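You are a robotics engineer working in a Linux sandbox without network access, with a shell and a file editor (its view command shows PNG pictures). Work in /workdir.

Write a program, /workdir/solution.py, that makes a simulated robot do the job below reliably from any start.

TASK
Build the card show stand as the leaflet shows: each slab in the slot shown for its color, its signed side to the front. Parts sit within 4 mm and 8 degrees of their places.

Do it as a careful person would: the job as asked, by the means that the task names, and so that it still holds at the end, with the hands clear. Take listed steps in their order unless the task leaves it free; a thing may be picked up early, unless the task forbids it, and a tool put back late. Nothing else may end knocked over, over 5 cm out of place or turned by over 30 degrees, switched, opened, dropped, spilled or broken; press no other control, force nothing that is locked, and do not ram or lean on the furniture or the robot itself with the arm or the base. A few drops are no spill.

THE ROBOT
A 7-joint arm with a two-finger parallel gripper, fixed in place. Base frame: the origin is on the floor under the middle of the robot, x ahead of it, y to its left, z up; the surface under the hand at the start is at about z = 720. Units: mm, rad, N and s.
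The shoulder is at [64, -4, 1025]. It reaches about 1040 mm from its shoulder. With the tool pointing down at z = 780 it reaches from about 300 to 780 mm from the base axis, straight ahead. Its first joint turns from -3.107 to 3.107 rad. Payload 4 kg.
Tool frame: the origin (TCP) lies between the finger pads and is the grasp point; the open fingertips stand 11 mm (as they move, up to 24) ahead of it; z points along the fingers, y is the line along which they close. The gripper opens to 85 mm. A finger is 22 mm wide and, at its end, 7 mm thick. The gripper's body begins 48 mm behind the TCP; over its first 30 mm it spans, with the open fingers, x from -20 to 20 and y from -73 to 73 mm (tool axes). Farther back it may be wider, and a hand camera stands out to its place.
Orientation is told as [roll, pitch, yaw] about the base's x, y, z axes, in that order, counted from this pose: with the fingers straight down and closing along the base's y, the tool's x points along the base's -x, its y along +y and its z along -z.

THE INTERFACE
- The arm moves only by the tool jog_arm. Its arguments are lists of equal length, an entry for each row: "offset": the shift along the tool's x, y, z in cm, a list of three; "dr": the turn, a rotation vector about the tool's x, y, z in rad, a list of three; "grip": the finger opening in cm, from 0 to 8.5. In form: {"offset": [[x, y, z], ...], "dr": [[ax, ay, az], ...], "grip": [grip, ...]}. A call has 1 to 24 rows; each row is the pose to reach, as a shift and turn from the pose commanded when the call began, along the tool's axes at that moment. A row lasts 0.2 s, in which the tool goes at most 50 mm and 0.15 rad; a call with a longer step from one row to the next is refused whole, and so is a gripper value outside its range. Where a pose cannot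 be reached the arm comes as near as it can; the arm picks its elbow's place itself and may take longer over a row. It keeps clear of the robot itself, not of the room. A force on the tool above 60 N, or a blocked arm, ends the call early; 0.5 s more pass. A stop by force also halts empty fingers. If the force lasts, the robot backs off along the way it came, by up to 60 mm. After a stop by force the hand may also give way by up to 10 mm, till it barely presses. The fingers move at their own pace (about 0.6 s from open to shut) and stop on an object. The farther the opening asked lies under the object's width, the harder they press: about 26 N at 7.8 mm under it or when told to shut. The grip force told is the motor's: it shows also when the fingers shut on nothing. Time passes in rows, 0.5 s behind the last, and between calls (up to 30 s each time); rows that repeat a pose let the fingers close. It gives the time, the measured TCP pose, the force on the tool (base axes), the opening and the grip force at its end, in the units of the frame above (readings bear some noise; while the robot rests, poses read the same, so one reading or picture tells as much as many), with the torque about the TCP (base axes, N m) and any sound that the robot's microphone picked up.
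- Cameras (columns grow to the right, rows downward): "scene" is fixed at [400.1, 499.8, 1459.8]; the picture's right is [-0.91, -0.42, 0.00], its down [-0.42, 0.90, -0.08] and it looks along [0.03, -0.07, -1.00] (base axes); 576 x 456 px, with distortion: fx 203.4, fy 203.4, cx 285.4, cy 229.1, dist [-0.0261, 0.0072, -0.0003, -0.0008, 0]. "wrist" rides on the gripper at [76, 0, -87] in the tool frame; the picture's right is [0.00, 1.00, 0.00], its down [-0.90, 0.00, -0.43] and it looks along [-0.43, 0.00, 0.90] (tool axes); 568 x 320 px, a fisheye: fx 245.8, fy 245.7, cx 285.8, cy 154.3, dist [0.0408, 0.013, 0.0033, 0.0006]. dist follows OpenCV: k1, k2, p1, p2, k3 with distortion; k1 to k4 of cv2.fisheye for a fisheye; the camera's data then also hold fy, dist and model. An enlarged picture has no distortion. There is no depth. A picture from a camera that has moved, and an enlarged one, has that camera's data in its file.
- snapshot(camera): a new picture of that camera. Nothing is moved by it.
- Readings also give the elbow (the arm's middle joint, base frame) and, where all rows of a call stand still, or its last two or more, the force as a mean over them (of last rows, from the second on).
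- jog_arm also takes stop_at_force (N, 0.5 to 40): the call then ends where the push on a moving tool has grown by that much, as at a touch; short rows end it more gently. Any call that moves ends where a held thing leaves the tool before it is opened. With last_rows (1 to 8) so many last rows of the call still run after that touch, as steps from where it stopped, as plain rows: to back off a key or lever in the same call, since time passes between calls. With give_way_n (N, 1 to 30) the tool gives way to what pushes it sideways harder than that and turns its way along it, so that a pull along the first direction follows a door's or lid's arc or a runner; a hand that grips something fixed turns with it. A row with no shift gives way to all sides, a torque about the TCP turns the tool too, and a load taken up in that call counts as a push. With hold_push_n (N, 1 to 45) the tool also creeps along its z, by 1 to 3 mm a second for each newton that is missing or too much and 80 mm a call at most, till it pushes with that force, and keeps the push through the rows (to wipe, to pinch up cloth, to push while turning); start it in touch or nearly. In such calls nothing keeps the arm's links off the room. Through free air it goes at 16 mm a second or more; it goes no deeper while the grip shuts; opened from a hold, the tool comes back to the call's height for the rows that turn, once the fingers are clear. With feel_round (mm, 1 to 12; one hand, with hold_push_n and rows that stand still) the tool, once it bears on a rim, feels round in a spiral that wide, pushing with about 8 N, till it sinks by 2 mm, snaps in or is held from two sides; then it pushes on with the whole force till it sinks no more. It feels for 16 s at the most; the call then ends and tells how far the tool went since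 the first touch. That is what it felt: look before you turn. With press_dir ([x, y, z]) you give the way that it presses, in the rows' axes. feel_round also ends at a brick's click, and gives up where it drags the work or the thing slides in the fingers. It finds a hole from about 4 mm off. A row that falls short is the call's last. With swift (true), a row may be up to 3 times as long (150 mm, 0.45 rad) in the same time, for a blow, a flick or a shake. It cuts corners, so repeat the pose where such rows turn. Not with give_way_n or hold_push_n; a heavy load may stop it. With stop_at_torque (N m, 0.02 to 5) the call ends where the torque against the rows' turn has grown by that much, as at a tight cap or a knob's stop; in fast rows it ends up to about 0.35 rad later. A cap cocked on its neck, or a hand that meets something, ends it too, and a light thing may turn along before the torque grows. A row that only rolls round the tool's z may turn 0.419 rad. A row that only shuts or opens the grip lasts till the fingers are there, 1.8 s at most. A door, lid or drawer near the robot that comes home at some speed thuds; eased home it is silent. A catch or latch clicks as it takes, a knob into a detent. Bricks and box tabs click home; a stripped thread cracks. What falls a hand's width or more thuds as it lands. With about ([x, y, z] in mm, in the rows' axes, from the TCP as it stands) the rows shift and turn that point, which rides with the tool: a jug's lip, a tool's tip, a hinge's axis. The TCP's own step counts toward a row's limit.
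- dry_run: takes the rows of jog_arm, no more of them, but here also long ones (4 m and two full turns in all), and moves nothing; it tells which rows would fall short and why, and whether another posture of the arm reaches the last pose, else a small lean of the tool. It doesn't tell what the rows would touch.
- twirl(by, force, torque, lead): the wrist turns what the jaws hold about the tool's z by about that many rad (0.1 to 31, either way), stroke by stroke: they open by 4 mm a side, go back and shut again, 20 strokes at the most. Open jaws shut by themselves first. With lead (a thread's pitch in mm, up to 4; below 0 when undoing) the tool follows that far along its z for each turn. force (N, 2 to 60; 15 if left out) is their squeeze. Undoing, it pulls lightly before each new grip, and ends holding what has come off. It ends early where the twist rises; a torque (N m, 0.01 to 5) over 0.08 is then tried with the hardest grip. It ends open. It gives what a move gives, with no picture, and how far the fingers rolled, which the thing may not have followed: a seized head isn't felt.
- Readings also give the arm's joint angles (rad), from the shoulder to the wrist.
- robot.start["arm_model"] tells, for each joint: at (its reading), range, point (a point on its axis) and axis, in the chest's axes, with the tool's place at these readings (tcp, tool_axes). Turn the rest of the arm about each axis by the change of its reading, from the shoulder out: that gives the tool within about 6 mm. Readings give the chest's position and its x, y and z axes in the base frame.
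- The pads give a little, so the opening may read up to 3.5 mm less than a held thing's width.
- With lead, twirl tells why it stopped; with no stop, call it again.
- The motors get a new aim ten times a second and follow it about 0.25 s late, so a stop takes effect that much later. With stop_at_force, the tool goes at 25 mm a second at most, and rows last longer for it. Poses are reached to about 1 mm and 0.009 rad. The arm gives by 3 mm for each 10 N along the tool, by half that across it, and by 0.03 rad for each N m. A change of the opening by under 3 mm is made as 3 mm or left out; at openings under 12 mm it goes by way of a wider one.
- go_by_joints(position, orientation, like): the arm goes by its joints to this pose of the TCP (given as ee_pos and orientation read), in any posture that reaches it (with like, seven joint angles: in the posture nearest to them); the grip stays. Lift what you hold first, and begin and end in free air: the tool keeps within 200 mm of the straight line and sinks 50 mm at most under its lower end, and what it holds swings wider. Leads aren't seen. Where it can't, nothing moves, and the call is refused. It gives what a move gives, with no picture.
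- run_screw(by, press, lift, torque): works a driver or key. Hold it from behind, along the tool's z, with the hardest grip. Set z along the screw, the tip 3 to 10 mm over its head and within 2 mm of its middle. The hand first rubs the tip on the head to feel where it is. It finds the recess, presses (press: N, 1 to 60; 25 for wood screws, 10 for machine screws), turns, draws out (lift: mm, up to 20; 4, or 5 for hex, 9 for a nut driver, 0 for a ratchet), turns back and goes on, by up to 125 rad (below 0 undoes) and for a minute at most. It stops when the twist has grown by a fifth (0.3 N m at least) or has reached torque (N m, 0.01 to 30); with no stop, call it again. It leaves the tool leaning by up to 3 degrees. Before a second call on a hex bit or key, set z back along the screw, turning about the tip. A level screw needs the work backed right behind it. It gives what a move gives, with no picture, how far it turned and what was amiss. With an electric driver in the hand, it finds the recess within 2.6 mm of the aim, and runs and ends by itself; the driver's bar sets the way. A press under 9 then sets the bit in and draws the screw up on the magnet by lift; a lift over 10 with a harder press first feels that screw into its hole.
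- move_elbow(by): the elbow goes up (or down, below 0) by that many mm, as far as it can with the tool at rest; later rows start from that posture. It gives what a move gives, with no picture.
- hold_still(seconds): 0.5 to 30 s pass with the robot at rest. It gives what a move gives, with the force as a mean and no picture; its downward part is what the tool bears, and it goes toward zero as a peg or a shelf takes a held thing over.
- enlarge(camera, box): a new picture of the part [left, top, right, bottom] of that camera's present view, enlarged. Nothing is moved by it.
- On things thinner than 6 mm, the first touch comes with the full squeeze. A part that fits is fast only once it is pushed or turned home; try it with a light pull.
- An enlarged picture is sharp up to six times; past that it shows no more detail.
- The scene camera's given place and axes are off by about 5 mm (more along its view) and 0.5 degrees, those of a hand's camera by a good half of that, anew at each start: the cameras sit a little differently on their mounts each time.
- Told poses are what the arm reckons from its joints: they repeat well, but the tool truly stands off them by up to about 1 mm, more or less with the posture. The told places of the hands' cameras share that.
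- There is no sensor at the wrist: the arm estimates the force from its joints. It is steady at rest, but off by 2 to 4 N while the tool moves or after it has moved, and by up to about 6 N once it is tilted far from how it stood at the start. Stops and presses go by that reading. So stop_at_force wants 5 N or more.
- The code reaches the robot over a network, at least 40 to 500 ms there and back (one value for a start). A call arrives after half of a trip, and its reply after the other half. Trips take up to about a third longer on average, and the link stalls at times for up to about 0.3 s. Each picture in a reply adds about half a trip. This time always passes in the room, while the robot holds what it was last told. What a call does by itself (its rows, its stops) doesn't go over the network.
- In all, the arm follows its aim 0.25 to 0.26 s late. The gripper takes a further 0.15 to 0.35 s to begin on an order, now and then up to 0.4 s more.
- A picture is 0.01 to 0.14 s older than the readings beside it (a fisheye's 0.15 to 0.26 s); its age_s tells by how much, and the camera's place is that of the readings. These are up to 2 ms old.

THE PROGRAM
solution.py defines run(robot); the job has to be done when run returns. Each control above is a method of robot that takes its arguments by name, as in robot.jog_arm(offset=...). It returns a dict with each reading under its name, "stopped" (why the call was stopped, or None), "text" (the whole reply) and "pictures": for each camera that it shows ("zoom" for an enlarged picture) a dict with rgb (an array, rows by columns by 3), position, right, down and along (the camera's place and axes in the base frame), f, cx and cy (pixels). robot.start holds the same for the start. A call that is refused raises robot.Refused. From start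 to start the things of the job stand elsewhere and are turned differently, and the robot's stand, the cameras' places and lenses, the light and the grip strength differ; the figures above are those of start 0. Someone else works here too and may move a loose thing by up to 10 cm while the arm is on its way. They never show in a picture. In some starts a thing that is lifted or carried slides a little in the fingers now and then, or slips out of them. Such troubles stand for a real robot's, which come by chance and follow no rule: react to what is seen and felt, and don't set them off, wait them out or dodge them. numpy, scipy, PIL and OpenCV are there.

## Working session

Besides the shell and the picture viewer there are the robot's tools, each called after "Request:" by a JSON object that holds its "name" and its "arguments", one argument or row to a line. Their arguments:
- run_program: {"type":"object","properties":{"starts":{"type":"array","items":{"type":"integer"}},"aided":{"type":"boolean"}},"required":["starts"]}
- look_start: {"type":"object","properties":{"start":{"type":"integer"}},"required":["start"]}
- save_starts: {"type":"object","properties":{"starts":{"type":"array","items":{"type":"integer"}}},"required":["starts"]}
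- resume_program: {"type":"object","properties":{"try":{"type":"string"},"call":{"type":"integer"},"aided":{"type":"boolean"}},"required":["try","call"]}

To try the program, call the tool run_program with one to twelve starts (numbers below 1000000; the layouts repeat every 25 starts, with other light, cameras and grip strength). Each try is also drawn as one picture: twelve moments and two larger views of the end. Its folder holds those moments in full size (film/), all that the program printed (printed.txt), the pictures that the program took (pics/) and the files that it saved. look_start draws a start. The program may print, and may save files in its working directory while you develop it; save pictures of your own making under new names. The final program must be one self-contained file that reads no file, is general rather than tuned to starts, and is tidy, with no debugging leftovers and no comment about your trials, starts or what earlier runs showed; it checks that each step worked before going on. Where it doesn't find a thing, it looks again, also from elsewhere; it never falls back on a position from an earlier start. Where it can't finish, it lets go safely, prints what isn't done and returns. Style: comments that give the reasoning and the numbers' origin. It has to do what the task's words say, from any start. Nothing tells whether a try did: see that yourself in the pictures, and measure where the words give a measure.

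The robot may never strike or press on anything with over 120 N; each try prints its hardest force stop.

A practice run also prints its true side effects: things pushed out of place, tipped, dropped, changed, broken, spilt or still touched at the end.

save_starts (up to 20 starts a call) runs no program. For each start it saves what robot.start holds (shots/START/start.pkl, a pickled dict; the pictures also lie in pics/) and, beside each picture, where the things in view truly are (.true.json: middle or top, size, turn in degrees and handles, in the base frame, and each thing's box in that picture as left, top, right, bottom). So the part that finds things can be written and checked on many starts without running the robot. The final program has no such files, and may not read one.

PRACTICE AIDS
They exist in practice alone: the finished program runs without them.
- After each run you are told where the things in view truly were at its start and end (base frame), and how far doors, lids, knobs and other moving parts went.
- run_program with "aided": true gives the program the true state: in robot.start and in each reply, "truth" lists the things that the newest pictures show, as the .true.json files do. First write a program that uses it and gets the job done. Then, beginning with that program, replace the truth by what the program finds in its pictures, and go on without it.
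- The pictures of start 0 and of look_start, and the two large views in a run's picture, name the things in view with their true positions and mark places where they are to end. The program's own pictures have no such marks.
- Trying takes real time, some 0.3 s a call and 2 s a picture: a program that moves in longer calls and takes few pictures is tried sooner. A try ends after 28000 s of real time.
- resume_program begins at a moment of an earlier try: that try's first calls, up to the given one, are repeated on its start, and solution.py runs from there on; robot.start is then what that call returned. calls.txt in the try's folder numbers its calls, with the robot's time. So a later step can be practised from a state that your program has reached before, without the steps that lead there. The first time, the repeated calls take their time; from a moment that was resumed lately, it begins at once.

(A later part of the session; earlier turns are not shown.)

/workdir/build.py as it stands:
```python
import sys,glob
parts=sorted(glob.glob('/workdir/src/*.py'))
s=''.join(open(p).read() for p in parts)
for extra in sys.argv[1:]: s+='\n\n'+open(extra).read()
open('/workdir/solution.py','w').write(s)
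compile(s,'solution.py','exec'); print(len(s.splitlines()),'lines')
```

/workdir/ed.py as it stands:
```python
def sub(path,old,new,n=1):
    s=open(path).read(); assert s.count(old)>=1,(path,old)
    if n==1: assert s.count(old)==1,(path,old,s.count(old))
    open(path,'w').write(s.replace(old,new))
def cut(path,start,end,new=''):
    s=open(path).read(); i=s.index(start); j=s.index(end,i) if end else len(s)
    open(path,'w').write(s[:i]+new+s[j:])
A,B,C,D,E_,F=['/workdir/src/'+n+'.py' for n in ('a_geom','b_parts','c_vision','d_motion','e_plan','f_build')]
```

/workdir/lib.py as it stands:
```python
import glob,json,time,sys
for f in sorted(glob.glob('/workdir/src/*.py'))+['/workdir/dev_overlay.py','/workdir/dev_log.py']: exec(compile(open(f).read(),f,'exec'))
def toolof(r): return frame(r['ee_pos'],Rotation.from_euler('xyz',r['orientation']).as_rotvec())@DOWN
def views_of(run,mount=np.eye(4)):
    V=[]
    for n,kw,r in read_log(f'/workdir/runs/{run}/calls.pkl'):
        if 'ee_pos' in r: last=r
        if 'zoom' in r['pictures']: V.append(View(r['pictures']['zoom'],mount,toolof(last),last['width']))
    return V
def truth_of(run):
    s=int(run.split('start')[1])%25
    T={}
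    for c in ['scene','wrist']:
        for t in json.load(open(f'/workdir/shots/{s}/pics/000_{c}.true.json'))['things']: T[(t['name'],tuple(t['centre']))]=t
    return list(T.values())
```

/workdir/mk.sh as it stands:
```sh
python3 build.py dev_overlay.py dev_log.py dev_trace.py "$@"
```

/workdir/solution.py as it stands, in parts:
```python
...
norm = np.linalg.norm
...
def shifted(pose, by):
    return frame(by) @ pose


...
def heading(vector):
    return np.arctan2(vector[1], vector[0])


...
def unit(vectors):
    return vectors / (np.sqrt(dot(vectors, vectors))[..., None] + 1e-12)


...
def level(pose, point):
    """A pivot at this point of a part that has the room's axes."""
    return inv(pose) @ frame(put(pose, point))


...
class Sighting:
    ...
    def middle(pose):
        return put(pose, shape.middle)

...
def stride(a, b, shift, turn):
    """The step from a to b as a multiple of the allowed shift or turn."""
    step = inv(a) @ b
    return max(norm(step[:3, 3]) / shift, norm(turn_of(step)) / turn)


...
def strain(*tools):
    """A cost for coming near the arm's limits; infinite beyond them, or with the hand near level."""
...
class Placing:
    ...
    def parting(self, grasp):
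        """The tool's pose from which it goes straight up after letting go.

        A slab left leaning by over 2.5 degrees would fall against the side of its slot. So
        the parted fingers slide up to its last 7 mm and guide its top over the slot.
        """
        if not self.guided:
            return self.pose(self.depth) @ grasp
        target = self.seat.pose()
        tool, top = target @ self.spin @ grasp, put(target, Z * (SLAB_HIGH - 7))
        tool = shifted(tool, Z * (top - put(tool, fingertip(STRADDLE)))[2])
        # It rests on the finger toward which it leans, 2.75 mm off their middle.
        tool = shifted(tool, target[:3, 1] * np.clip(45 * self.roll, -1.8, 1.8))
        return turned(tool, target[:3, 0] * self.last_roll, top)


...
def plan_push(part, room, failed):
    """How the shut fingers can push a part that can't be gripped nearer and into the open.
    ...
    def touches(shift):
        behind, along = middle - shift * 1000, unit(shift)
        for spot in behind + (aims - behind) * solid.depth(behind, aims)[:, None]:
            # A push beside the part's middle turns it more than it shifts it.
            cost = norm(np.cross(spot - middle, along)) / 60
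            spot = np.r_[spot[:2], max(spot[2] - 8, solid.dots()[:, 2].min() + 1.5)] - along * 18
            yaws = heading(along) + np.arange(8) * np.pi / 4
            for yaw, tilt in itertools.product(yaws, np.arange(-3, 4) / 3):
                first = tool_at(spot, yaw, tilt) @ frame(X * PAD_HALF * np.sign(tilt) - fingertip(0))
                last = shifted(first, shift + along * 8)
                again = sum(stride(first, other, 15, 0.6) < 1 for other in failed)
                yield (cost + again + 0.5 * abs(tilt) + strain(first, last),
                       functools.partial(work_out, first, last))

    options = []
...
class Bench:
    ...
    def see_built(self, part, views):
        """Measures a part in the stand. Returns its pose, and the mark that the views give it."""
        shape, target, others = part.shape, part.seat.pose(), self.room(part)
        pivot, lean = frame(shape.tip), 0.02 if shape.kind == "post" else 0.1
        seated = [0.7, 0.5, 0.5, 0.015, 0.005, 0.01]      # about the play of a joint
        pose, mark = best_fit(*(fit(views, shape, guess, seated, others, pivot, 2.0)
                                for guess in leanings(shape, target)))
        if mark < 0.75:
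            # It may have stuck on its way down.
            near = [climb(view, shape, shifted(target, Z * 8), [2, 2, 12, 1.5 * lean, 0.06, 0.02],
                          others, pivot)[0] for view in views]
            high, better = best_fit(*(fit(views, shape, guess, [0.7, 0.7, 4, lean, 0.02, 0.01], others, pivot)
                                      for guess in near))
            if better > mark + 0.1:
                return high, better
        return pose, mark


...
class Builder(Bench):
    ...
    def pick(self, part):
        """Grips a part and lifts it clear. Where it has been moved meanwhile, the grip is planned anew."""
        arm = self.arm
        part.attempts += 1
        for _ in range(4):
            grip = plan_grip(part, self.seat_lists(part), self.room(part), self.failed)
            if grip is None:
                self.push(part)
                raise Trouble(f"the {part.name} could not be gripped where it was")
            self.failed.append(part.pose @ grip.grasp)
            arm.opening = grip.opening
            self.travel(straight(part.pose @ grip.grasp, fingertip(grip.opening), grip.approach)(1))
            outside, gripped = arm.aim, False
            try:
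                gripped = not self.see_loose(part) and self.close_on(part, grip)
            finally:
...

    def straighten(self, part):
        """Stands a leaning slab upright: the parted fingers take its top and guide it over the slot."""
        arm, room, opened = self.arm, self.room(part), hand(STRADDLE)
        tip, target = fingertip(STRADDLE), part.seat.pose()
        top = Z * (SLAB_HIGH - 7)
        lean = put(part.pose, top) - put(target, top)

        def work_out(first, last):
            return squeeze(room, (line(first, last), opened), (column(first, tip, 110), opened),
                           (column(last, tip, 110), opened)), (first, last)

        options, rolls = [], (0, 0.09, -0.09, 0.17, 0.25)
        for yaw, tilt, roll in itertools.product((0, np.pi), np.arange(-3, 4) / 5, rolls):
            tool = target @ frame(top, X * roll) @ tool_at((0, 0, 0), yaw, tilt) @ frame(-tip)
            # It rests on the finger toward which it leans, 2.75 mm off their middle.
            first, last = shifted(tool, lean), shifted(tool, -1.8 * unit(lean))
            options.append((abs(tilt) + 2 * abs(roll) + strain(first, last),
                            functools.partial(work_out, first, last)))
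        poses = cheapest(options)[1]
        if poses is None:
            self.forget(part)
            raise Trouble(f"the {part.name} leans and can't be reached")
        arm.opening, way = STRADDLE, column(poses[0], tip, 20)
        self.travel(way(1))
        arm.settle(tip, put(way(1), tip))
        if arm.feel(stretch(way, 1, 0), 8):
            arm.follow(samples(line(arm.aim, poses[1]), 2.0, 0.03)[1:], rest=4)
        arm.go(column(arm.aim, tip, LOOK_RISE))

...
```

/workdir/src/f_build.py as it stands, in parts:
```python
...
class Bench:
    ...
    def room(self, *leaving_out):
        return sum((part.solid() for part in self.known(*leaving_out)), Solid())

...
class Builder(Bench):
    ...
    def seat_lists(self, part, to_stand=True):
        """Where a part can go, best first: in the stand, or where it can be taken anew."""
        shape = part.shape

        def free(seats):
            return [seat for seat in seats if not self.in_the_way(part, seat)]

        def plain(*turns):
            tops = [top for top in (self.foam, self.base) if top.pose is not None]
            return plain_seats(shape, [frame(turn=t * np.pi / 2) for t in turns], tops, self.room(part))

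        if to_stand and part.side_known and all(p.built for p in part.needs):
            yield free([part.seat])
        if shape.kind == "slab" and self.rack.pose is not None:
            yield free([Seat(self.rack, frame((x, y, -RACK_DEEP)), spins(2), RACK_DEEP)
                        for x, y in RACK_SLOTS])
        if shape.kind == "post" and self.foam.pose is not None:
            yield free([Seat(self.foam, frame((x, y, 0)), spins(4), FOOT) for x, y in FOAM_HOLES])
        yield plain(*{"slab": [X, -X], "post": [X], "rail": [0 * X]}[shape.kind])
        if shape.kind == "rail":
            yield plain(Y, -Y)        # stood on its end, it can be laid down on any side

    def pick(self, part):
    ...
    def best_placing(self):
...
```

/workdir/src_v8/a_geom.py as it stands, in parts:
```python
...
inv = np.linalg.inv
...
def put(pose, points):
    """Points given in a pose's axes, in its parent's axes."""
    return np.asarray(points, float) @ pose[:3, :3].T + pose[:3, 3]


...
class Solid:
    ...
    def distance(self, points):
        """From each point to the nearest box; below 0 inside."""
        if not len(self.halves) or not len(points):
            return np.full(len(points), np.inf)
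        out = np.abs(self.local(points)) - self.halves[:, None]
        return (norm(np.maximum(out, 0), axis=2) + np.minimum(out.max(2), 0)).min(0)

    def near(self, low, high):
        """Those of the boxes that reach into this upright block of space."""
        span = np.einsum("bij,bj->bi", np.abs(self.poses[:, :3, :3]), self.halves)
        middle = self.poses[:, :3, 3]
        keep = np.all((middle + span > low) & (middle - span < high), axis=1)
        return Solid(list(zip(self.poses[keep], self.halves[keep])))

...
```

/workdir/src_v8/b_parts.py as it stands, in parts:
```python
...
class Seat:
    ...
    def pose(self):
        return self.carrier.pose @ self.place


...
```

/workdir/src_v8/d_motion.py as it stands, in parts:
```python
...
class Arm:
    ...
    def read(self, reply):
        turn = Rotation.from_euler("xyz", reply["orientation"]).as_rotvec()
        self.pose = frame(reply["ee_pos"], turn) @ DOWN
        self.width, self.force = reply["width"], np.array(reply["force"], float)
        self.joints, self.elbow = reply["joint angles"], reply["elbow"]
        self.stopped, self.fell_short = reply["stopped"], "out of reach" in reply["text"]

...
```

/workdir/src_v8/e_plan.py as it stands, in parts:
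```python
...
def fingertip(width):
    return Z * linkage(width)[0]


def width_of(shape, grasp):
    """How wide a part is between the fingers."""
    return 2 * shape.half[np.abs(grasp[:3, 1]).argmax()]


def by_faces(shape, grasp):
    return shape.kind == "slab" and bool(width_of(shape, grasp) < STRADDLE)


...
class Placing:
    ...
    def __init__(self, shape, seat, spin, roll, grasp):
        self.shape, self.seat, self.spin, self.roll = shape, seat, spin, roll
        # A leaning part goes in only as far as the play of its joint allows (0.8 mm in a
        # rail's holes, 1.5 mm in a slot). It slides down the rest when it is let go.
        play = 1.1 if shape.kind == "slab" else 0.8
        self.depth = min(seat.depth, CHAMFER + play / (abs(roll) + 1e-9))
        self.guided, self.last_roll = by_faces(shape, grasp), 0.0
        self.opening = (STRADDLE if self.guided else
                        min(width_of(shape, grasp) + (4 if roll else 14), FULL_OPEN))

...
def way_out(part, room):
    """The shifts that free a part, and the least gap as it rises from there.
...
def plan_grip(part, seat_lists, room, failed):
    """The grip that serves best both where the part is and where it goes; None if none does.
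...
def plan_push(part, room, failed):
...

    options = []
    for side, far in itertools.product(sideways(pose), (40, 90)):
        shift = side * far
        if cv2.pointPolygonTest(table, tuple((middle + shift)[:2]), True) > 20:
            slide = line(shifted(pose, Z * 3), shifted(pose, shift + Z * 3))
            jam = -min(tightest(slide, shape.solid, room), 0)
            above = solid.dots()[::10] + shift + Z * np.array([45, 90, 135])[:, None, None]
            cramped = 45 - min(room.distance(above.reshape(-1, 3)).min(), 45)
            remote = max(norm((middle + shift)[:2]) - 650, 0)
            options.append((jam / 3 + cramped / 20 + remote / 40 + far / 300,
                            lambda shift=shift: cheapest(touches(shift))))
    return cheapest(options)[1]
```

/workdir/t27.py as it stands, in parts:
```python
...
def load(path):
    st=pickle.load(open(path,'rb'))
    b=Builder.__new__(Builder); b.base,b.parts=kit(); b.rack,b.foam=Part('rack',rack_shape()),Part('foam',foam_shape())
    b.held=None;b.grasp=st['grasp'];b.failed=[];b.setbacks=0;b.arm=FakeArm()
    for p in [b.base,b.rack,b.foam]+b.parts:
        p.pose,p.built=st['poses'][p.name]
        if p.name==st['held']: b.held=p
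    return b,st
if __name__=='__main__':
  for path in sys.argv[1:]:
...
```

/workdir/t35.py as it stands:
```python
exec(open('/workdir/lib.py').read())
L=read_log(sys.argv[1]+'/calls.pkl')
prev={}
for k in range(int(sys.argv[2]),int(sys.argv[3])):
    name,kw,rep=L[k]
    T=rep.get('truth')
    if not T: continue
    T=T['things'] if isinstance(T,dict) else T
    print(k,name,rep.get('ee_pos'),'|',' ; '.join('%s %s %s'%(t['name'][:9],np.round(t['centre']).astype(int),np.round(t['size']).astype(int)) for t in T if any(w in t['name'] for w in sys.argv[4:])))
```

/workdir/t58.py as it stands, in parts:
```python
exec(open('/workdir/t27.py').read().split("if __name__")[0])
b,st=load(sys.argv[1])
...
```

```bash
cd /workdir; awk '$1>760' runs/036_start203/trace.txt | cut -c1-210 | head -90; python3 t35.py runs/036_start203 500 952 display autograph | awk 'NR%12==1' | cut -c1-330
```

```text
  767 #498 pick red slab w 6.5 at [  0.  -0. 116.] tool z [-0.  0. -1.] q [648.05   1.27  -0.92  -0.  ]  cpu 10
  779 #503 see_joint held [-0.1 -0.  -9.9] [0 0 0] stand [ 0.2  0.5 -0.7] [1 1 1] sre:1.00 bwa:0.87 cpu 1
  782 #506 see_joint held [-0.1  0.  -0. ] [0 0 0] stand [-0.  -0.6 -0.1] [-1  0  0] sre:1.00 bwa:0.90 cpu 0
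  785 #507 TROUBLE in carry the part slipped out of the fingers sre:1.00 bwa:0.90 w 0.0 F [-0.2, -1.0, 1.1] stopped in row 10: the held thing left t
  806 #528 check_parts lost: red slab  cpu 6
  806 #528 find_standing lost: red slab  cpu 2
  836 #544   hunt slab red (array([422.69, 374.29, 889.97]), array([-0.09,  0.27, -0.96])) 0.38
  836 #544   hunt slab red (array([344.48, 348.07, 782.27]), array([-0.86, -0.51, -0.  ])) 0.54
  883 #558   hunt slab red (array([348.06, 343.91, 781.94]), array([-0.86, -0.52,  0.  ])) 0.44
  883 #558   hunt slab red (array([656.88, 632.42, 781.77]), array([-0.9 ,  0.16, -0.4 ])) 0.41
  946 #577   hunt slab red (array([627.31, 677.97, 795.97]), array([-0.25, -0.67, -0.7 ])) 0.35
  946 #577 find_fallen res:None  cpu 127
 1010 #606 find_standing lost: red slab  cpu 4
 1039 #623   hunt slab red (array([394.01, 415.61, 795.68]), array([ 0.11, -0.3 ,  0.95])) 0.37
 1039 #623   hunt slab red (array([335.75, 364.  , 784.6 ]), array([-0.81, -0.58, -0.01])) 0.67
 1089 #638   hunt slab red (array([338.52, 360.61, 783.88]), array([-0.85, -0.52, -0.  ])) 0.84
 1089 #638 find_fallen res:339,361,784/121/90  cpu 94
 1089 #638 survey rat:651,41,734/127/0 fot:205,591,730/132/0 res:339,361,784/121/90 yes:671,122,795/127/0  cpu 235
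 1089 #638   no grip red slab cpu 3
 1131 #644 push red slab to [415.1 402.  805.6] F [-1.7 -0.2  0.5]  cpu 22
 1131 #644 TROUBLE in pick the red slab could not be gripped where it was  w 0.0 F [-1.7, -0.2, 0.5] 
 1153 #665 check_parts lost: red slab  cpu 5
 1153 #665 find_standing lost: red slab  cpu 3
 1184 #681   hunt slab red (array([439.42, 333.14, 804.87]), array([-0.28,  0.71,  0.64])) 0.39
 1184 #681   hunt slab red (array([206.5 , 333.69, 773.52]), array([ 0.76, -0.58,  0.29])) 0.27
 1240 #697   hunt slab red (array([301.36, 344.22, 782.05]), array([-0.92, -0.38, -0.01])) 0.87
 1240 #697 find_fallen res:301,344,782/111/91  cpu 63
 1240 #697 survey rat:651,41,734/127/0 fot:205,591,730/132/0 res:301,344,782/111/91 yes:672,122,795/127/0  cpu 72
 1240 #697   no grip red slab cpu 2
 1281 #702   cut short stopped in row 10: the force on the tool changed by as much  F [-0.9 -0.8  1.9] w 0.0 [ -1.7 -60.3  -0.4] [ 4 -3 -3] []
 1282 #703 push red slab to [224.8 304.4 803.1] F [0.4 0.1 0.2]  cpu 22
 1282 #703 TROUBLE in pick the red slab could not be gripped where it was  w 0.0 F [0.4, 0.1, 0.2] 
 1304 #724 check_parts lost: red slab  cpu 7
 1304 #724 find_standing lost: red slab  cpu 4
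 1304 #724   hunt slab red (array([330.41, 361.92, 780.29]), array([-0.92, -0.4 , -0.  ])) 0.71
 1352 #738   hunt slab red (array([331.8 , 359.59, 779.33]), array([-0.94, -0.35,  0.03])) 0.89
 1352 #738 find_fallen res:332,360,779/113/88  cpu 64
 1352 #738 survey rat:651,41,734/127/0 fot:205,591,730/132/0 res:332,360,779/113/88 yes:672,122,795/127/0  cpu 76
 1352 #738   no grip red slab cpu 5
 1392 #743   cut short stopped in row 4: the force on the tool changed by as much a F [-2.6  0.   1.3] w 0.0 [  1.1 -41.4  -0.1] [ 4 -6 -8] []
 1393 #744 push red slab to [252.2 326.5 799.9] F [-1.1 -0.1  0.2]  cpu 30
 1393 #744 TROUBLE in pick the red slab could not be gripped where it was  w 0.0 F [-1.1, -0.1, 0.2] 
 1415 #765 check_parts lost: red slab  cpu 5
 1415 #765 find_standing lost: red slab  cpu 4
 1415 #765   hunt slab red (array([329.39, 370.21, 784.7 ]), array([-0.81, -0.59, -0.01])) 0.37
 1465 #780   hunt slab red (array([334.19, 361.18, 778.99]), array([-0.94, -0.35,  0.04])) 0.88
 1465 #780 find_fallen res:334,361,779/114/88  cpu 52
 1465 #780 survey rat:651,41,734/127/0 fot:205,591,730/132/0 res:334,361,779/114/88 yes:672,122,795/127/0  cpu 62
 1465 #780   no grip red slab cpu 4
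 1512 #787   cut short stopped in row 4: the force on the tool changed by as much a F [-2.2 -1.   1.5] w 0.0 [ 1.3 41.7 -0.1] [-7  5 -5] []
 1513 #788 push red slab to [254.1 329.8 799.9] F [-0.8  0.2  0.9]  cpu 26
 1513 #788 TROUBLE in pick the red slab could not be gripped where it was  w 0.0 F [-0.8, 0.2, 0.9] 
 1543 #811 check_parts lost: red slab  cpu 6
 1543 #811 find_standing lost: red slab  cpu 3
 1543 #811   hunt slab red (array([330.62, 371.26, 787.4 ]), array([-0.86, -0.51, -0.06])) 0.49
 1592 #825   hunt slab red (array([335.36, 361.54, 779.35]), array([-0.94, -0.35,  0.04])) 0.85
 1592 #825 find_fallen res:335,362,779/114/88  cpu 52
 1592 #825 survey rat:651,41,734/127/0 fot:205,591,730/132/0 res:335,362,779/114/88 yes:672,122,795/127/0  cpu 62
 1592 #825   no grip red slab cpu 5
 1636 #831   cut short stopped in row 3: the force on the tool changed by as much a F [-0.8 -0.9  0.3] w 0.0 [-23.8  29.8 -19.4] [ 1 -1  1] []
 1638 #832 push red slab to [248.3 334.3 797.9] F [-0.8 -0.2  0.9]  cpu 29
 1638 #832 TROUBLE in pick the red slab could not be gripped where it was  w 0.0 F [-0.8, -0.2, 0.9] 
 1664 #854 check_parts lost: red slab  cpu 3
 1664 #854 find_standing lost: red slab  cpu 3
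 1664 #854   hunt slab red (array([337.34, 363.15, 779.49]), array([-0.94, -0.34,  0.04])) 0.82
 1712 #869   hunt slab red (array([337.85, 363.38, 779.61]), array([-0.94, -0.34,  0.04])) 0.89
 1712 #869 find_fallen res:338,363,780/113/88  cpu 42
 1712 #869 survey rat:651,41,734/127/0 fot:205,591,730/132/0 res:338,363,780/113/88 yes:672,122,795/127/0  cpu 49
 1712 #869   no grip red slab cpu 3
 1750 #874   cut short stopped in row 4: the force on the tool changed by as much a F [-0.2  0.4  0.8] w 0.0 [ 24.3 -30.4 -18.4] [ 2  2 -4] []
 1752 #875 push red slab to [251.3 337.  798.7] F [-0.8 -0.7  0.9]  cpu 21
 1752 #875 TROUBLE in pick the red slab could not be gripped where it was  w 0.0 F [-0.8, -0.7, 0.9] 
 1774 #896 check_parts lost: red slab  cpu 4
 1774 #896 find_standing lost: red slab  cpu 2
 1774 #896   hunt slab red (array([339.75, 369.31, 780.78]), array([-0.91, -0.42, -0.01])) 0.59
 1821 #910   hunt slab red (array([341.98, 365.48, 779.02]), array([-0.94, -0.34,  0.05])) 0.82
 1821 #910 find_fallen res:342,365,779/114/87  cpu 46
 1821 #910 survey rat:651,41,734/127/0 fot:205,591,730/132/0 res:342,365,779/114/87 yes:672,122,795/127/0  cpu 54
 1821 #910   no grip red slab cpu 4
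 1861 #915   cut short stopped in row 4: the force on the tool changed by as much a F [-1.2  0.2  1. ] w 0.0 [  0.  -41.1  -0.2] [1 0 1] []
 1862 #916 push red slab to [258.5 342.4 797.5] F [-0.2  0.5  2.8]  cpu 22
 1862 #916 TROUBLE in pick the red slab could not be gripped where it was  w 0.0 F [-0.2, 0.5, 2.8] 
 1885 #937 check_parts lost: red slab  cpu 11
 1885 #937 find_standing lost: red slab  cpu 3
 1885 #937   hunt slab red (array([344.2 , 366.25, 782.19]), array([-0.92, -0.39,  0.01])) 0.53
 1933 #951   hunt slab red (array([344.72, 366.22, 779.02]), array([-0.94, -0.34,  0.04])) 0.76
 1933 #951 find_fallen res:345,366,779/114/87  cpu 44
 1933 #951 survey rat:651,41,734/127/0 fot:205,591,730/132/0 res:345,366,779/114/87 yes:672,122,795/127/0  cpu 58
 1954 #952 done, real 2868 s, cpu 1004 s
500 jog_arm [648.5, 82.7, 1163.9] | display b [411 347 732] [250 170  24] ; autograph [ 658   82 1087] [ 80   6 136] ; autograph [672 122 794] [ 80   6 136] ; autograph [451 362 869] [ 80   6 136] ; autograph [370 331 869] [ 80   6 136] ; autograph [473 309 934] [ 80   6 136] ; autograph [391 277 934] [ 80   6 136]
512 jog_arm [215.6, 584.0, 1084.2] | display b [411 347 732] [250 170  24] ; autograph [338 361 783] [ 80   6 136] ; autograph [672 122 794] [ 80   6 136] ; autograph [451 362 869] [ 80   6 136] ; autograph [370 331 869] [ 80   6 136] ; autograph [473 309 934] [ 80   6 136] ; autograph [391 277 934] [ 80   6 136]
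524 jog_arm [614.1, 105.6, 1085.0] | display b [411 347 732] [250 170  24] ; autograph [338 361 783] [ 80   6 136] ; autograph [672 122 794] [ 80   6 136] ; autograph [451 362 869] [ 80   6 136] ; autograph [370 331 869] [ 80   6 136] ; autograph [473 309 934] [ 80   6 136] ; autograph [391 277 934] [ 80   6 136]
536 jog_arm [432.2, 422.9, 1013.6] | display b [411 347 732] [250 170  24] ; autograph [338 361 783] [ 80   6 136] ; autograph [672 122 794] [ 80   6 136] ; autograph [451 362 869] [ 80   6 136] ; autograph [370 331 869] [ 80   6 136] ; autograph [473 309 934] [ 80   6 136] ; autograph [391 277 934] [ 80   6 136]
548 enlarge None | display b [411 347 732] [250 170  24] ; autograph [338 361 783] [ 80   6 136] ; autograph [672 122 794] [ 80   6 136] ; autograph [451 362 869] [ 80   6 136] ; autograph [370 331 869] [ 80   6 136] ; autograph [473 309 934] [ 80   6 136] ; autograph [391 277 934] [ 80   6 136]
560 jog_arm [484.5, 471.9, 994.9] | display b [411 347 732] [250 170  24] ; autograph [338 361 783] [ 80   6 136] ; autograph [672 122 794] [ 80   6 136] ; autograph [451 362 869] [ 80   6 136] ; autograph [370 331 869] [ 80   6 136] ; autograph [473 309 934] [ 80   6 136] ; autograph [391 277 934] [ 80   6 136]
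572 enlarge None | display b [411 347 732] [250 170  24] ; autograph [338 361 783] [ 80   6 136] ; autograph [672 122 794] [ 80   6 136] ; autograph [451 362 869] [ 80   6 136] ; autograph [370 331 869] [ 80   6 136] ; autograph [473 309 934] [ 80   6 136] ; autograph [391 277 934] [ 80   6 136]
584 enlarge None | display b [411 347 732] [250 170  24] ; autograph [338 361 783] [ 80   6 136] ; autograph [672 122 794] [ 80   6 136] ; autograph [451 362 869] [ 80   6 136] ; autograph [370 331 869] [ 80   6 136] ; autograph [473 309 934] [ 80   6 136] ; autograph [391 277 934] [ 80   6 136]
596 enlarge None | display b [411 347 732] [250 170  24] ; autograph [338 361 783] [ 80   6 136] ; autograph [672 122 794] [ 80   6 136] ; autograph [451 362 869] [ 80   6 136] ; autograph [370 331 869] [ 80   6 136] ; autograph [473 309 934] [ 80   6 136] ; autograph [391 277 934] [ 80   6 136]
608 jog_arm [231.2, 563.0, 1084.6] | display b [411 347 732] [250 170  24] ; autograph [338 361 783] [ 80   6 136] ; autograph [672 122 794] [ 80   6 136] ; autograph [451 362 869] [ 80   6 136] ; autograph [370 331 869] [ 80   6 136] ; autograph [473 309 934] [ 80   6 136] ; autograph [391 277 934] [ 80   6 136]
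620 enlarge None | display b [411 347 732] [250 170  24] ; autograph [338 361 783] [ 80   6 136] ; autograph [672 122 794] [ 80   6 136] ; autograph [451 362 869] [ 80   6 136] ; autograph [370 331 869] [ 80   6 136] ; autograph [473 309 934] [ 80   6 136] ; autograph [391 277 934] [ 80   6 136]
632 enlarge None | display b [411 347 732] [250 170  24] ; autograph [338 361 783] [ 80   6 136] ; autograph [672 122 794] [ 80   6 136] ; autograph [451 362 869] [ 80   6 136] ; autograph [370 331 869] [ 80   6 136] ; autograph [473 309 934] [ 80   6 136] ; autograph [391 277 934] [ 80   6 136]
644 jog_arm [415.1, 402.0, 805.6] | display b [411 347 732] [250 170  24] ; autograph [302 343 781] [ 80   6 136] ; autograph [672 122 794] [ 80   6 136] ; autograph [451 362 869] [ 80   6 136] ; autograph [370 331 869] [ 80   6 136] ; autograph [473 309 934] [ 80   6 136] ; autograph [391 277 934] [ 80   6 136]
656 enlarge None | display b [411 347 732] [250 170  24] ; autograph [302 343 781] [ 80   6 136] ; autograph [672 122 794] [ 80   6 136] ; autograph [451 362 869] [ 80   6 136] ; autograph [370 331 869] [ 80   6 136] ; autograph [473 309 934] [ 80   6 136] ; autograph [391 277 934] [ 80   6 136]
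668 jog_arm [432.5, 412.5, 1085.6] | display b [411 347 732] [250 170  24] ; autograph [302 343 781] [ 80   6 136] ; autograph [672 122 794] [ 80   6 136] ; autograph [451 362 869] [ 80   6 136] ; autograph [370 331 869] [ 80   6 136] ; autograph [473 309 934] [ 80   6 136] ; autograph [391 277 934] [ 80   6 136]
680 jog_arm [355.5, 418.1, 998.6] | display b [411 347 732] [250 170  24] ; autograph [302 343 781] [ 80   6 136] ; autograph [672 122 794] [ 80   6 136] ; autograph [451 362 869] [ 80   6 136] ; autograph [370 331 869] [ 80   6 136] ; autograph [473 309 934] [ 80   6 136] ; autograph [391 277 934] [ 80   6 136]
692 jog_arm [181.4, 401.2, 968.6] | display b [411 347 732] [250 170  24] ; autograph [302 343 781] [ 80   6 136] ; autograph [672 122 794] [ 80   6 136] ; autograph [451 362 869] [ 80   6 136] ; autograph [370 331 869] [ 80   6 136] ; autograph [473 309 934] [ 80   6 136] ; autograph [391 277 934] [ 80   6 136]
704 hold_still [224.9, 304.4, 803.0] | display b [411 348 732] [250 170  24] ; autograph [332 360 779] [ 80   6 136] ; autograph [672 122 794] [ 80   6 136] ; autograph [452 363 869] [ 80   6 136] ; autograph [371 332 869] [ 80   6 136] ; autograph [473 310 934] [ 80   6 136] ; autograph [391 277 934] [ 80   6 136]
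716 dry_run None | display b [411 348 732] [250 170  24] ; autograph [332 360 779] [ 80   6 136] ; autograph [672 122 794] [ 80   6 136] ; autograph [452 363 869] [ 80   6 136] ; autograph [371 332 869] [ 80   6 136] ; autograph [473 310 934] [ 80   6 136] ; autograph [391 277 934] [ 80   6 136]
728 enlarge None | display b [411 348 732] [250 170  24] ; autograph [332 360 779] [ 80   6 136] ; autograph [672 122 794] [ 80   6 136] ; autograph [452 363 869] [ 80   6 136] ; autograph [371 332 869] [ 80   6 136] ; autograph [473 310 934] [ 80   6 136] ; autograph [391 277 934] [ 80   6 136]
740 jog_arm [251.6, 327.7, 991.1] | display b [411 348 732] [250 170  24] ; autograph [332 360 779] [ 80   6 136] ; autograph [672 122 794] [ 80   6 136] ; autograph [452 363 869] [ 80   6 136] ; autograph [371 332 869] [ 80   6 136] ; autograph [473 310 934] [ 80   6 136] ; autograph [391 277 934] [ 80   6 136]
752 jog_arm [359.4, 508.0, 1084.3] | display b [413 349 732] [250 170  24] ; autograph [334 361 779] [ 80   6 136] ; autograph [672 122 794] [ 80   6 136] ; autograph [454 364 869] [ 80   6 136] ; autograph [373 333 869] [ 80   6 136] ; autograph [475 310 934] [ 80   6 136] ; autograph [393 279 934] [ 80   6 136]
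764 jog_arm [620.2, -57.0, 1085.3] | display b [413 349 732] [250 170  24] ; autograph [334 361 779] [ 80   6 136] ; autograph [672 122 794] [ 80   6 136] ; autograph [454 364 869] [ 80   6 136] ; autograph [373 333 869] [ 80   6 136] ; autograph [475 310 934] [ 80   6 136] ; autograph [393 279 934] [ 80   6 136]
776 enlarge None | display b [413 349 732] [250 170  24] ; autograph [334 361 779] [ 80   6 136] ; autograph [672 122 794] [ 80   6 136] ; autograph [454 364 869] [ 80   6 136] ; autograph [373 333 869] [ 80   6 136] ; autograph [475 310 934] [ 80   6 136] ; autograph [393 279 934] [ 80   6 136]
788 jog_arm [254.1, 329.8, 799.9] | display b [414 349 732] [250 170  24] ; autograph [335 361 779] [ 80   6 136] ; autograph [672 122 794] [ 80   6 136] ; autograph [455 364 869] [ 80   6 136] ; autograph [373 334 869] [ 80   6 136] ; autograph [475 310 934] [ 80   6 136] ; autograph [393 279 934] [ 80   6 136]
800 dry_run None | display b [414 349 732] [250 170  24] ; autograph [335 361 779] [ 80   6 136] ; autograph [672 122 794] [ 80   6 136] ; autograph [455 364 869] [ 80   6 136] ; autograph [373 334 869] [ 80   6 136] ; autograph [475 310 934] [ 80   6 136] ; autograph [393 279 934] [ 80   6 136]
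812 dry_run None | display b [414 349 732] [250 170  24] ; autograph [335 361 779] [ 80   6 136] ; autograph [672 122 794] [ 80   6 136] ; autograph [455 364 869] [ 80   6 136] ; autograph [373 334 869] [ 80   6 136] ; autograph [475 310 934] [ 80   6 136] ; autograph [393 279 934] [ 80   6 136]
824 jog_arm [271.3, 316.1, 980.6] | display b [414 349 732] [250 170  24] ; autograph [335 361 779] [ 80   6 136] ; autograph [672 122 794] [ 80   6 136] ; autograph [455 364 869] [ 80   6 136] ; autograph [373 334 869] [ 80   6 136] ; autograph [475 310 934] [ 80   6 136] ; autograph [393 279 934] [ 80   6 136]
836 dry_run None | display b [416 351 732] [250 170  24] ; autograph [338 363 779] [ 80   6 136] ; autograph [672 122 794] [ 80   6 136] ; autograph [458 361 869] [ 80   6 136] ; autograph [377 332 869] [ 80   6 136] ; autograph [477 311 934] [ 80   6 136] ; autograph [395 281 934] [ 80   6 136]
848 enlarge None | display b [416 351 732] [250 170  24] ; autograph [338 363 779] [ 80   6 136] ; autograph [672 122 794] [ 80   6 136] ; autograph [458 361 869] [ 80   6 136] ; autograph [377 332 869] [ 80   6 136] ; autograph [477 311 934] [ 80   6 136] ; autograph [395 281 934] [ 80   6 136]
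860 jog_arm [301.7, 433.8, 985.6] | display b [416 351 732] [250 170  24] ; autograph [338 363 779] [ 80   6 136] ; autograph [672 122 794] [ 80   6 136] ; autograph [458 361 869] [ 80   6 136] ; autograph [377 332 869] [ 80   6 136] ; autograph [477 311 934] [ 80   6 136] ; autograph [395 281 934] [ 80   6 136]
872 jog_arm [250.4, 336.7, 824.3] | display b [416 351 732] [250 170  24] ; autograph [338 363 779] [ 80   6 136] ; autograph [672 122 794] [ 80   6 136] ; autograph [458 361 869] [ 80   6 136] ; autograph [377 332 869] [ 80   6 136] ; autograph [477 311 934] [ 80   6 136] ; autograph [395 281 934] [ 80   6 136]
884 enlarge None | display b [420 353 732] [250 170  24] ; autograph [342 365 779] [ 80   6 136] ; autograph [672 122 794] [ 80   6 136] ; autograph [463 360 869] [ 80   6 136] ; autograph [381 331 869] [ 80   6 136] ; autograph [480 312 934] [ 80   6 136] ; autograph [397 283 934] [ 80   6 136]
896 enlarge None | display b [420 353 732] [250 170  24] ; autograph [342 365 779] [ 80   6 136] ; autograph [672 122 794] [ 80   6 136] ; autograph [463 360 869] [ 80   6 136] ; autograph [381 331 869] [ 80   6 136] ; autograph [480 312 934] [ 80   6 136] ; autograph [397 283 934] [ 80   6 136]
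908 dry_run None | display b [420 353 732] [250 170  24] ; autograph [342 365 779] [ 80   6 136] ; autograph [672 122 794] [ 80   6 136] ; autograph [463 360 869] [ 80   6 136] ; autograph [381 331 869] [ 80   6 136] ; autograph [480 312 934] [ 80   6 136] ; autograph [397 283 934] [ 80   6 136]
920 dry_run None | display b [422 354 732] [250 170  24] ; autograph [345 366 779] [ 80   6 136] ; autograph [672 122 794] [ 80   6 136] ; autograph [466 358 869] [ 80   6 136] ; autograph [384 329 869] [ 80   6 136] ; autograph [482 313 934] [ 80   6 136] ; autograph [399 284 934] [ 80   6 136]
932 dry_run None | display b [422 354 732] [250 170  24] ; autograph [345 366 779] [ 80   6 136] ; autograph [672 122 794] [ 80   6 136] ; autograph [466 358 869] [ 80   6 136] ; autograph [384 329 869] [ 80   6 136] ; autograph [482 313 934] [ 80   6 136] ; autograph [399 284 934] [ 80   6 136]
944 enlarge None | display b [422 354 732] [250 170  24] ; autograph [345 366 779] [ 80   6 136] ; autograph [672 122 794] [ 80   6 136] ; autograph [466 358 869] [ 80   6 136] ; autograph [384 329 869] [ 80   6 136] ; autograph [482 313 934] [ 80   6 136] ; autograph [399 284 934] [ 80   6 136]
```

```bash
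cd /workdir; ls runs/036_start203/*.pkl | tail -22 | tr '\n' ' '; python3 - <<'E'
exec(open('ed.py').read())
sub(F,"""        if shape.kind == "rail":
            yield plain(Y, -Y)        # stood on its end, it can be laid down on any side
""","""        if shape.kind != "post":
            yield plain(Y, -Y)        # from a rail's end or a slab's side, it is turned on by a new grip
""")
sub(E_,"self.guided, self.last_roll = by_faces(shape, grasp), 0.0","self.guided, self.last_roll = by_faces(shape, grasp) and seat.depth > 0, 0.0")
E
sh mk.sh
cat > t59.py <<'E'
exec(open('/workdir/t27.py').read().split("if __name__")[0])
np.set_printoptions(precision=2,suppress=True)
for path in sys.argv[2:]:
    b,st=load(path); part=[p for p in b.parts if p.name.startswith(sys.argv[1])][0]; part.side_known=True
    l=inv(b.base.pose)@part.pose
    print(path,put(l,part.shape.middle),l[:3,0],l[:3,2],'out',way_out(part,b.room(part)))
    t=time.process_time()
    g=plan_grip(part,b.seat_lists(part),b.room(part),[])
    if not g: print('no grip',time.process_time()-t); continue
    b.held,b.grasp=part,g.grasp
    pl=b.best_placing()
    print('  open',g.opening,'tip',put(g.grasp,fingertip(width_of(part.shape,g.grasp))),'toolz',(part.pose@g.grasp)[:3,2],'seat',pl.seat.carrier.name,pl.seat.place[:3,2],time.process_time()-t)
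    part.pose=pl.seat.pose()@pl.spin; b.held=None
    g=plan_grip(part,b.seat_lists(part),b.room(part),[])
    if not g: print('  then no grip'); continue
    b.held,b.grasp=part,g.grasp
    pl=b.best_placing()
    print('  then open',g.opening,'tip',put(g.grasp,fingertip(width_of(part.shape,g.grasp))),'toolz',(part.pose@g.grasp)[:3,2],'seat',pl.seat.carrier.name,pl.seat.place[:3,2],time.process_time()-t)
E
python3 t59.py red runs/036_start203/state_{638,697,738,780}_pick.pkl
```

```text
runs/036_start203/state_606_find_fallen.pkl runs/036_start203/state_638_pick.pkl runs/036_start203/state_647_survey.pkl runs/036_start203/state_665_find_fallen.pkl runs/036_start203/state_697_pick.pkl runs/036_start203/state_706_survey.pkl runs/036_start203/state_724_find_fallen.pkl runs/036_start203/state_738_pick.pkl runs/036_start203/state_747_survey.pkl runs/036_start203/state_765_find_fallen.pkl runs/036_start203/state_780_pick.pkl runs/036_start203/state_791_survey.pkl runs/036_start203/state_811_find_fallen.pkl runs/036_start203/state_825_pick.pkl runs/036_start203/state_835_survey.pkl runs/036_start203/state_854_find_fallen.pkl runs/036_start203/state_869_pick.pkl runs/036_start203/state_878_survey.pkl runs/036_start203/state_896_find_fallen.pkl runs/036_start203/state_910_pick.pkl runs/036_start203/state_919_survey.pkl runs/036_start203/state_937_find_fallen.pkl 2662 lines
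runs/036_start203/state_638_pick.pkl [ 61.75 -38.89  39.41] [ 0.05 -0.27 -0.96] [ 0.98  0.18 -0.  ] out ([array([ 0.,  0., 28.])], np.float64(7.443293029219784))
no grip 20.124286646
runs/036_start203/state_697_pick.pkl [102.4  -36.9   37.64] [-0.   -0.43 -0.9 ] [ 1.    0.03 -0.01] out ([array([ 0.,  0., 28.])], 8.0)
  open 26.4 tip [-18.     0.   124.15] toolz [-0.17  0.39 -0.9 ] seat foam [0.87 0.5  0.  ] 12.282274565000002
  then open 26.4 tip [13.79  0.   68.  ] toolz [ 0.54 -0.18 -0.83] seat rack [0. 0. 1.] 20.933022199999996
runs/036_start203/state_738_pick.pkl [ 69.71 -39.81  34.91] [ 0.02 -0.53 -0.85] [ 1.   -0.01  0.03] out ([array([ 0.,  0., 28.])], 8.0)
no grip 26.408468200999998
runs/036_start203/state_780_pick.pkl [ 69.24 -39.41  34.58] [ 0.03 -0.54 -0.84] [ 1.   -0.    0.04] out ([array([ 0.,  0., 28.])], 8.0)
no grip 26.457137876000004
```

```bash
cd /workdir; grep "see_built.*rail" runs/03[0-6]*/trace.txt | awk -F'[][]' '{split($4,a," "); if (a[1]>7||a[1]<-7) print}' | cut -c1-160; cat > t60.py <<'E'
import sys,pickle,numpy as np,collections
for run in sys.argv[1:]:
    c=collections.Counter()
    with open(f'{run}/calls.pkl','rb') as f:
        while True:
            try: n,kw,r=pickle.load(f)
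            except EOFError: break
            for t in r.get('truth') or []:
                if 'rail' in t['name'] and int(round(t['centre'][2])) in (805,870): c[(int(round(t['centre'][2])),t['tilt'])]+=1
    print(run,dict(c))
E
python3 t60.py runs/036_start209 runs/036_start200 runs/036_start203 runs/036_start211; grep -n "def resting" -A8 src/c_vision.py
```

```text
runs/033_start151/trace.txt:  831 #453 see_built middle rail [-0.   0.3  0. ] [13 -2  2] rwa:0.99 cpu 0
runs/033_start160/trace.txt:  428 #205 see_built top rail [0.  0.6 0.4] [-10   1   2] rwa:0.95 cpu 0
runs/033_start160/trace.txt:  645 #313 see_built middle rail [0.5 1.2 0.2] [19  1  1] rwa:0.85 cpu 0
runs/035_start177/trace.txt:  645 #349 see_built middle rail [ 0.3 -0.1  0.3] [12  0 -1] rwa:0.97 cpu 0
runs/035_start185/trace.txt:  541 #316 see_built middle rail [-0.2  0.4  0.2] [19  1  5] rwa:0.95 cpu 0
runs/036_start201/trace.txt:  497 #291 see_built middle rail [0.8 0.2 0.3] [ 9  1 -1] rwa:0.92 cpu 0
runs/036_start206/trace.txt:  378 #240 see_built middle rail [0.2 0.3 0.3] [-8 -1 -3] rwa:0.98 cpu 0
runs/036_start209/trace.txt:  359 #235 see_built middle rail [-0.1  0.3 -0.1] [16  0  2] rwa:0.91 cpu 0
runs/036_start209 {(870, 0): 414, (805, 0): 311, (805, 1): 2}
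runs/036_start200 {(870, 0): 359, (805, 0): 256}
runs/036_start203 {(870, 0): 809, (805, 0): 542, (805, 1): 42, (805, 3): 38}
runs/036_start211 {(870, 0): 327, (805, 0): 224, (805, 1): 1}
329:def resting(shift, turn, sag=0.5):
330-    """A prior for a part that rests on something: it may slide, and turn about the vertical."""
331-    return np.array([shift, shift, sag, 0.004 * sag, 0.004 * sag, turn])
332-
333-
334-# ----------------------------------------------------------------------------
335-# Finding parts
336-# ----------------------------------------------------------------------------
337-def socket(shape, pose):
```

```bash
cd /workdir; python3 - <<'E'
exec(open('ed.py').read())
sub(F,"""        seated = [0.7, 0.5, 0.5, 0.015, 0.005, 0.01]      # about the play of a joint
""","""        # About the play of a joint. The wooden parts rest on flat shoulders, which keep them level.
        seated = [0.7, 0.5, 0.5, 0.015 if shape.kind == "slab" else 0.003, 0.005, 0.01]
""")
sub(F,"""    def straighten(self, part):
        \"\"\"Stands a leaning slab upright: the parted fingers take its top and guide it over the slot.\"\"\"
""","""    def straighten(self, part, beyond):
        \"\"\"Stands a leaning slab upright: the parted fingers take its top and guide it over the slot.

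        It rests on the finger toward which it leans, 2.75 mm off their middle, so they go beyond.
        \"\"\"
""")
sub(F,"""            # It rests on the finger toward which it leans, 2.75 mm off their middle.
            first, last = shifted(tool, lean), shifted(tool, -1.8 * unit(lean))
""","""            first, last = shifted(tool, lean), shifted(tool, -beyond * unit(lean))
""")
sub(F,"""            for _ in range(4):
                for part in leaning:
                    self.straighten(part)
""","""            # A slab stands by itself while its top is within 6 mm, so each pass may go further.
            for beyond in (2.5, 3.5, 4.5, 5.5):
                for part in leaning:
                    self.straighten(part, beyond)
""")
sub(E_,"""            yaws = heading(along) + np.arange(8) * np.pi / 4
""","""            # A part that is still there was jammed or missed when it was last pushed from that spot.
            cost += sum(norm(put(other, fingertip(0)) - spot) < 30 for other in failed)
            yaws = heading(along) + np.arange(8) * np.pi / 4
""")
sub(E_,"""                again = sum(stride(first, other, 15, 0.6) < 1 for other in failed)
                yield (cost + again + 0.5 * abs(tilt) + strain(first, last),
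                       functools.partial(work_out, first, last))
""","""                yield cost + 0.5 * abs(tilt) + strain(first, last), functools.partial(work_out, first, last)
""")
E
sh mk.sh; awk 'length>110' solution.py
cat > t61.py <<'E'
exec(open('/workdir/t27.py').read().split("if __name__")[0])
np.set_printoptions(precision=2,suppress=True)
for path in sys.argv[2:]:
    b,st=load(path); part=[p for p in b.parts if p.name.startswith(sys.argv[1])][0]; part.side_known=True
    H=inv(b.base.pose); failed=[]
    print(path,put(H@part.pose,part.shape.middle))
    for k in range(4):
        t=time.process_time(); pl=plan_push(part,b.room(part),failed)
        if pl is None: print('none'); break
        f,l=pl; failed.append(f)
        print('  ',put(H@f,fingertip(0)),'->',put(H@l,fingertip(0)),'z',(H@f)[:3,2],round(time.process_time()-t))
E
python3 t61.py red runs/036_start203/state_{638,738}_pick.pkl
```

```text
2666 lines
                    if np.abs(uv).max()<1e4: cv2.polylines(im,[np.round(uv*16).astype(np.int32)],False,col,1,cv2.LINE_AA,4)
        s.r=robot; s.start=robot.start; s.Refused=robot.Refused; s.f=open('calls.pkl','wb'); s.n=0; s.truth=robot.start.get('truth'); s.last=dict(robot.start); s.last.setdefault('time',0); s.put('start',{},robot.start)
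    for v,sh,p,o,m,p0 in sorted(_fits,key=lambda f:f[4]): seen.setdefault(id(v),(v,{}))[1][sh.kind+sh.colour]=(sh,p,o)
        pre=dict(grasp=getattr(self,'grasp',None),base=self.base.pose if hasattr(self,'base') else None,pose=getattr(a[0],'pose',None) if a else None,t=_time.process_time(),held=self.held,n=len(_fits))
            if not getattr(e,'told',0): _say('TROUBLE in',name,e,_marks(),'w',_robot.last['width'],'F',_robot.last['force'],(_robot.last['stopped'] or '')[:40],loud=True); e.told=1
    for f in _fits: d[f[1].kind[0]+f[1].colour[:2]]=max(d.get(f[1].kind[0]+f[1].colour[:2],0),round(float(f[4]),2))
def _pp(q): return '%s:%s'%(q.name[:2]+q.shape.kind[0],None if q.pose is None else '%.0f,%.0f,%.0f/%.0f/%.0f%s'%(*put(q.pose,q.shape.middle),np.degrees(heading(q.pose[:3,0])),np.degrees(np.arccos(min(1,q.pose[2,2]))),'' if q.side_known else '?'))
    pickle.dump(dict(n=_robot.n,mount=s.arm.mount,gain=s.arm.gain,grasp=s.grasp,held=s.held and s.held.name,poses={p.name:(p.pose,p.built) for p in [s.base,s.rack,s.foam]+s.parts}),open('state_%03d_%s.pkl'%(_robot.n,tag),'wb'))
_wrap(Builder,'calibrate',lambda s,r,p:'%s base %s %.1f'%(np.round(s.arm.mount[:3,3],1),s.base.pose[:3,3],np.degrees(heading(s.base.pose[:3,0]))),True)
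_wrap(Builder,'check_parts',lambda s,r,p,*a:'lost: '+', '.join(q.name for q in [s.rack,s.foam]+s.parts if q.pose is None))
_wrap(Builder,'find_standing',lambda s,r,p,*a:'lost: '+', '.join(q.name for q in [s.rack,s.foam]+s.parts if q.pose is None))
_wrap(Builder,'look_for_label',lambda s,r,p,part,*a:_fits and ' '.join(_pp(q) for q in s.parts[6:] if not q.built),True)
_wrap(Builder,'see_joint',lambda s,r,p,*a:'held %s stand %s'%(_rel(np.eye(4),p['grasp']@inv(s.grasp)),_rel(p['base'],s.base.pose)),True)
_wrap(Builder,'pick',lambda s,r,p,part,*a:'%s w %.1f at %s tool z %s q %s'%(part.name,s.arm.width,np.round(put(s.grasp,fingertip(s.arm.width))),s.grasp[:3,2],np.array(posture(s.arm.pose))))
_wrap(Builder,'carry',lambda s,r,p,*a:'to %s roll %.2f/%.2f depth %.1f down %.2f q %s j %s'%('stand' if r.seat is s.held.seat else r.seat.carrier.name+'!',r.roll,r.last_roll,r.depth,-s.arm.pose[2,2],np.array(posture(s.arm.pose)),np.array(s.arm.joints)[[2,5,6]]))
_wrap(Builder,'insert',lambda s,r,p,pl,*a:'%s off %s F %s %s'%(r,np.round(put(inv(pl.pose(pl.depth))@s.arm.pose@inv(s.grasp),pl.shape.tip)-pl.shape.tip,1),s.arm.force,(s.arm.stopped or '')[:20]))
_wrap(Builder,'inspect',lambda s,r,p,*a:' '.join('%s:%.0f'%(q.name[:3],1000*turn_of(q.offset())[0]) for q in s.parts[6:]))
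    p,m=_hunt(views,shape,*a); _say('  hunt',shape.kind,shape.colour,None if p is None else (put(p,shape.middle),p[:3,2]),'%.2f'%m)
        cv2.imwrite('ov_%03d_hunt.jpg'%_robot.n,np.hstack([cv2.resize(im,(400,400),interpolation=cv2.INTER_AREA) for im in ims]))
    elif _time.process_time()-t>4 or not upright(part.pose): _say('  plan',part.name,'open %.0f'%g.opening,g.approach,g.shifts,'down %.2f'%-(part.pose@g.grasp)[2,2],'cpu %.0f'%(_time.process_time()-t))
    if not ok: _say('  cut short',(self.stopped or '')[:60],'F',self.force,'w',self.width,_rel(poses[-1],self.pose),[l for l in _robot.last['text'].split('\n') if 'reach' in l or 'ound' in l])
    if e!=self.elbow and _robot.n<90: _say('  elbow',e[2],self.elbow[2],'%.0f'%elbow_for(self.aim)[0][2],_rel(p,self.pose),_rel(self.aim,self.pose),self.stopped)
    j=np.array(self.joints); _ut(self,tip); _say('  untwist',j,'->',np.array(self.joints),self.stopped,loud=True)
runs/036_start203/state_638_pick.pkl [ 61.75 -38.89  39.41]
   [-24.85 -41.86  34.95] -> [ 22.58 -34.48  34.98] z [-0.05  0.32 -0.95] 22
   [145.91 -21.26  15.18] -> [ 49.52 -38.98  15.12] z [-0.11  0.61 -0.79] 21
   [-23.45 -50.    15.1 ] -> [ 23.98 -42.61  15.13] z [-0.09  0.61 -0.79] 21
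   [145.91 -21.26  15.18] -> [ 49.52 -38.98  15.12] z [-0.11  0.61 -0.79] 21
runs/036_start203/state_738_pick.pkl [ 69.71 -39.81  34.91]
   [155.87 -30.14  29.29] -> [107.87 -29.74  29.25] z [ 0.    0.33 -0.94] 25
   [-22.38 -32.92  33.65] -> [ 25.62 -33.32  33.68] z [-0.43  0.44 -0.79] 28
   [-15.68 -41.45  10.17] -> [ 32.31 -41.85  10.21] z [ 0.    0.33 -0.94] 27
   [156.38 -42.9   10.3 ] -> [108.38 -42.49  10.26] z [ 0.    0.33 -0.94] 26
```

```bash
cd /workdir; python3 - <<'E'
exec(open('ed.py').read())
sub(E_,"""            cramped = 45 - min(room.distance(above.reshape(-1, 3)).min(), 45)
""","""            near = np.maximum(45 - room.distance(above.reshape(-1, 3)), 0)
            cramped = near.max() + 2 * near.mean()
""")
E
sh mk.sh; python3 t61.py red runs/036_start203/state_{638,738}_pick.pkl; cat mkres.py; grep -n "straighten" dev_*.py | grep -v dev_resume | cut -c1-200
```

```text
2667 lines
runs/036_start203/state_638_pick.pkl [ 61.75 -38.89  39.41]
   [-24.85 -41.86  34.95] -> [ 22.58 -34.48  34.98] z [-0.05  0.32 -0.95] 29
   [145.91 -21.26  15.18] -> [ 49.52 -38.98  15.12] z [-0.11  0.61 -0.79] 31
   [-23.45 -50.    15.1 ] -> [ 23.98 -42.61  15.13] z [-0.09  0.61 -0.79] 32
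   [145.91 -21.26  15.18] -> [ 49.52 -38.98  15.12] z [-0.11  0.61 -0.79] 36
runs/036_start203/state_738_pick.pkl [ 69.71 -39.81  34.91]
   [-22.38 -32.92  33.65] -> [ 25.62 -33.32  33.68] z [-0.43  0.44 -0.79] 33
   [-15.68 -41.45  10.17] -> [ 32.31 -41.85  10.21] z [ 0.    0.33 -0.94] 31
   [155.87 -30.14  29.29] -> [107.87 -29.74  29.25] z [ 0.    0.33 -0.94] 24
   [156.38 -42.9   10.3 ] -> [108.38 -42.49  10.26] z [ 0.    0.33 -0.94] 26
import pickle,sys,base64
# dev: resume from a saved state.  mkres.py state.pkl
st=pickle.load(open(sys.argv[1],'rb')); import os
st['model']=pickle.load(open(os.path.dirname(sys.argv[1])+'/calls.pkl','rb'))[2]['arm_model']
s=base64.b64encode(pickle.dumps(st)).decode()
open('dev_resume.py','w').write('''
import base64
_ST=pickle.loads(base64.b64decode("%s"))
def _ainit(self,robot):
    self.robot=robot; self.read(robot.hold_still(seconds=0.5)); self.aim=self.pose; self.opening=0 if _ST['held'] else min(self.width,85); self.mount=_ST['mount']; self.gain=_ST['gain']; self.stuck=False; self.model=_ST['model']
Arm.__init__=_ainit
_binit=Builder.__init__
def _b(self,robot):
    _binit(self,robot); self.calibrated=True; self.grasp=_ST['grasp']; self.last_hold=self.arm.pose
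    for p in [self.base,self.rack,self.foam]+self.parts:
        p.pose,p.built=_ST['poses'][p.name]
        if p.name==_ST['held']: self.held=p
Builder.__init__=_b
_sv=Builder.survey
def _s(self,around):
    Builder.survey=_sv
    if %r: _sv(self,self.arm.pose[:3,3])
Builder.survey=_s
'''%(s,'survey' in sys.argv[1]))
dev_trace.py:70:_wrap(Builder,'straighten',lambda s,r,p,part,*a:part.name)
```

```bash
cd /workdir; python3 mkres.py runs/036_start209/state_442_inspect.pkl; sh mk.sh dev_resume.py
```

```text
2687 lines
```

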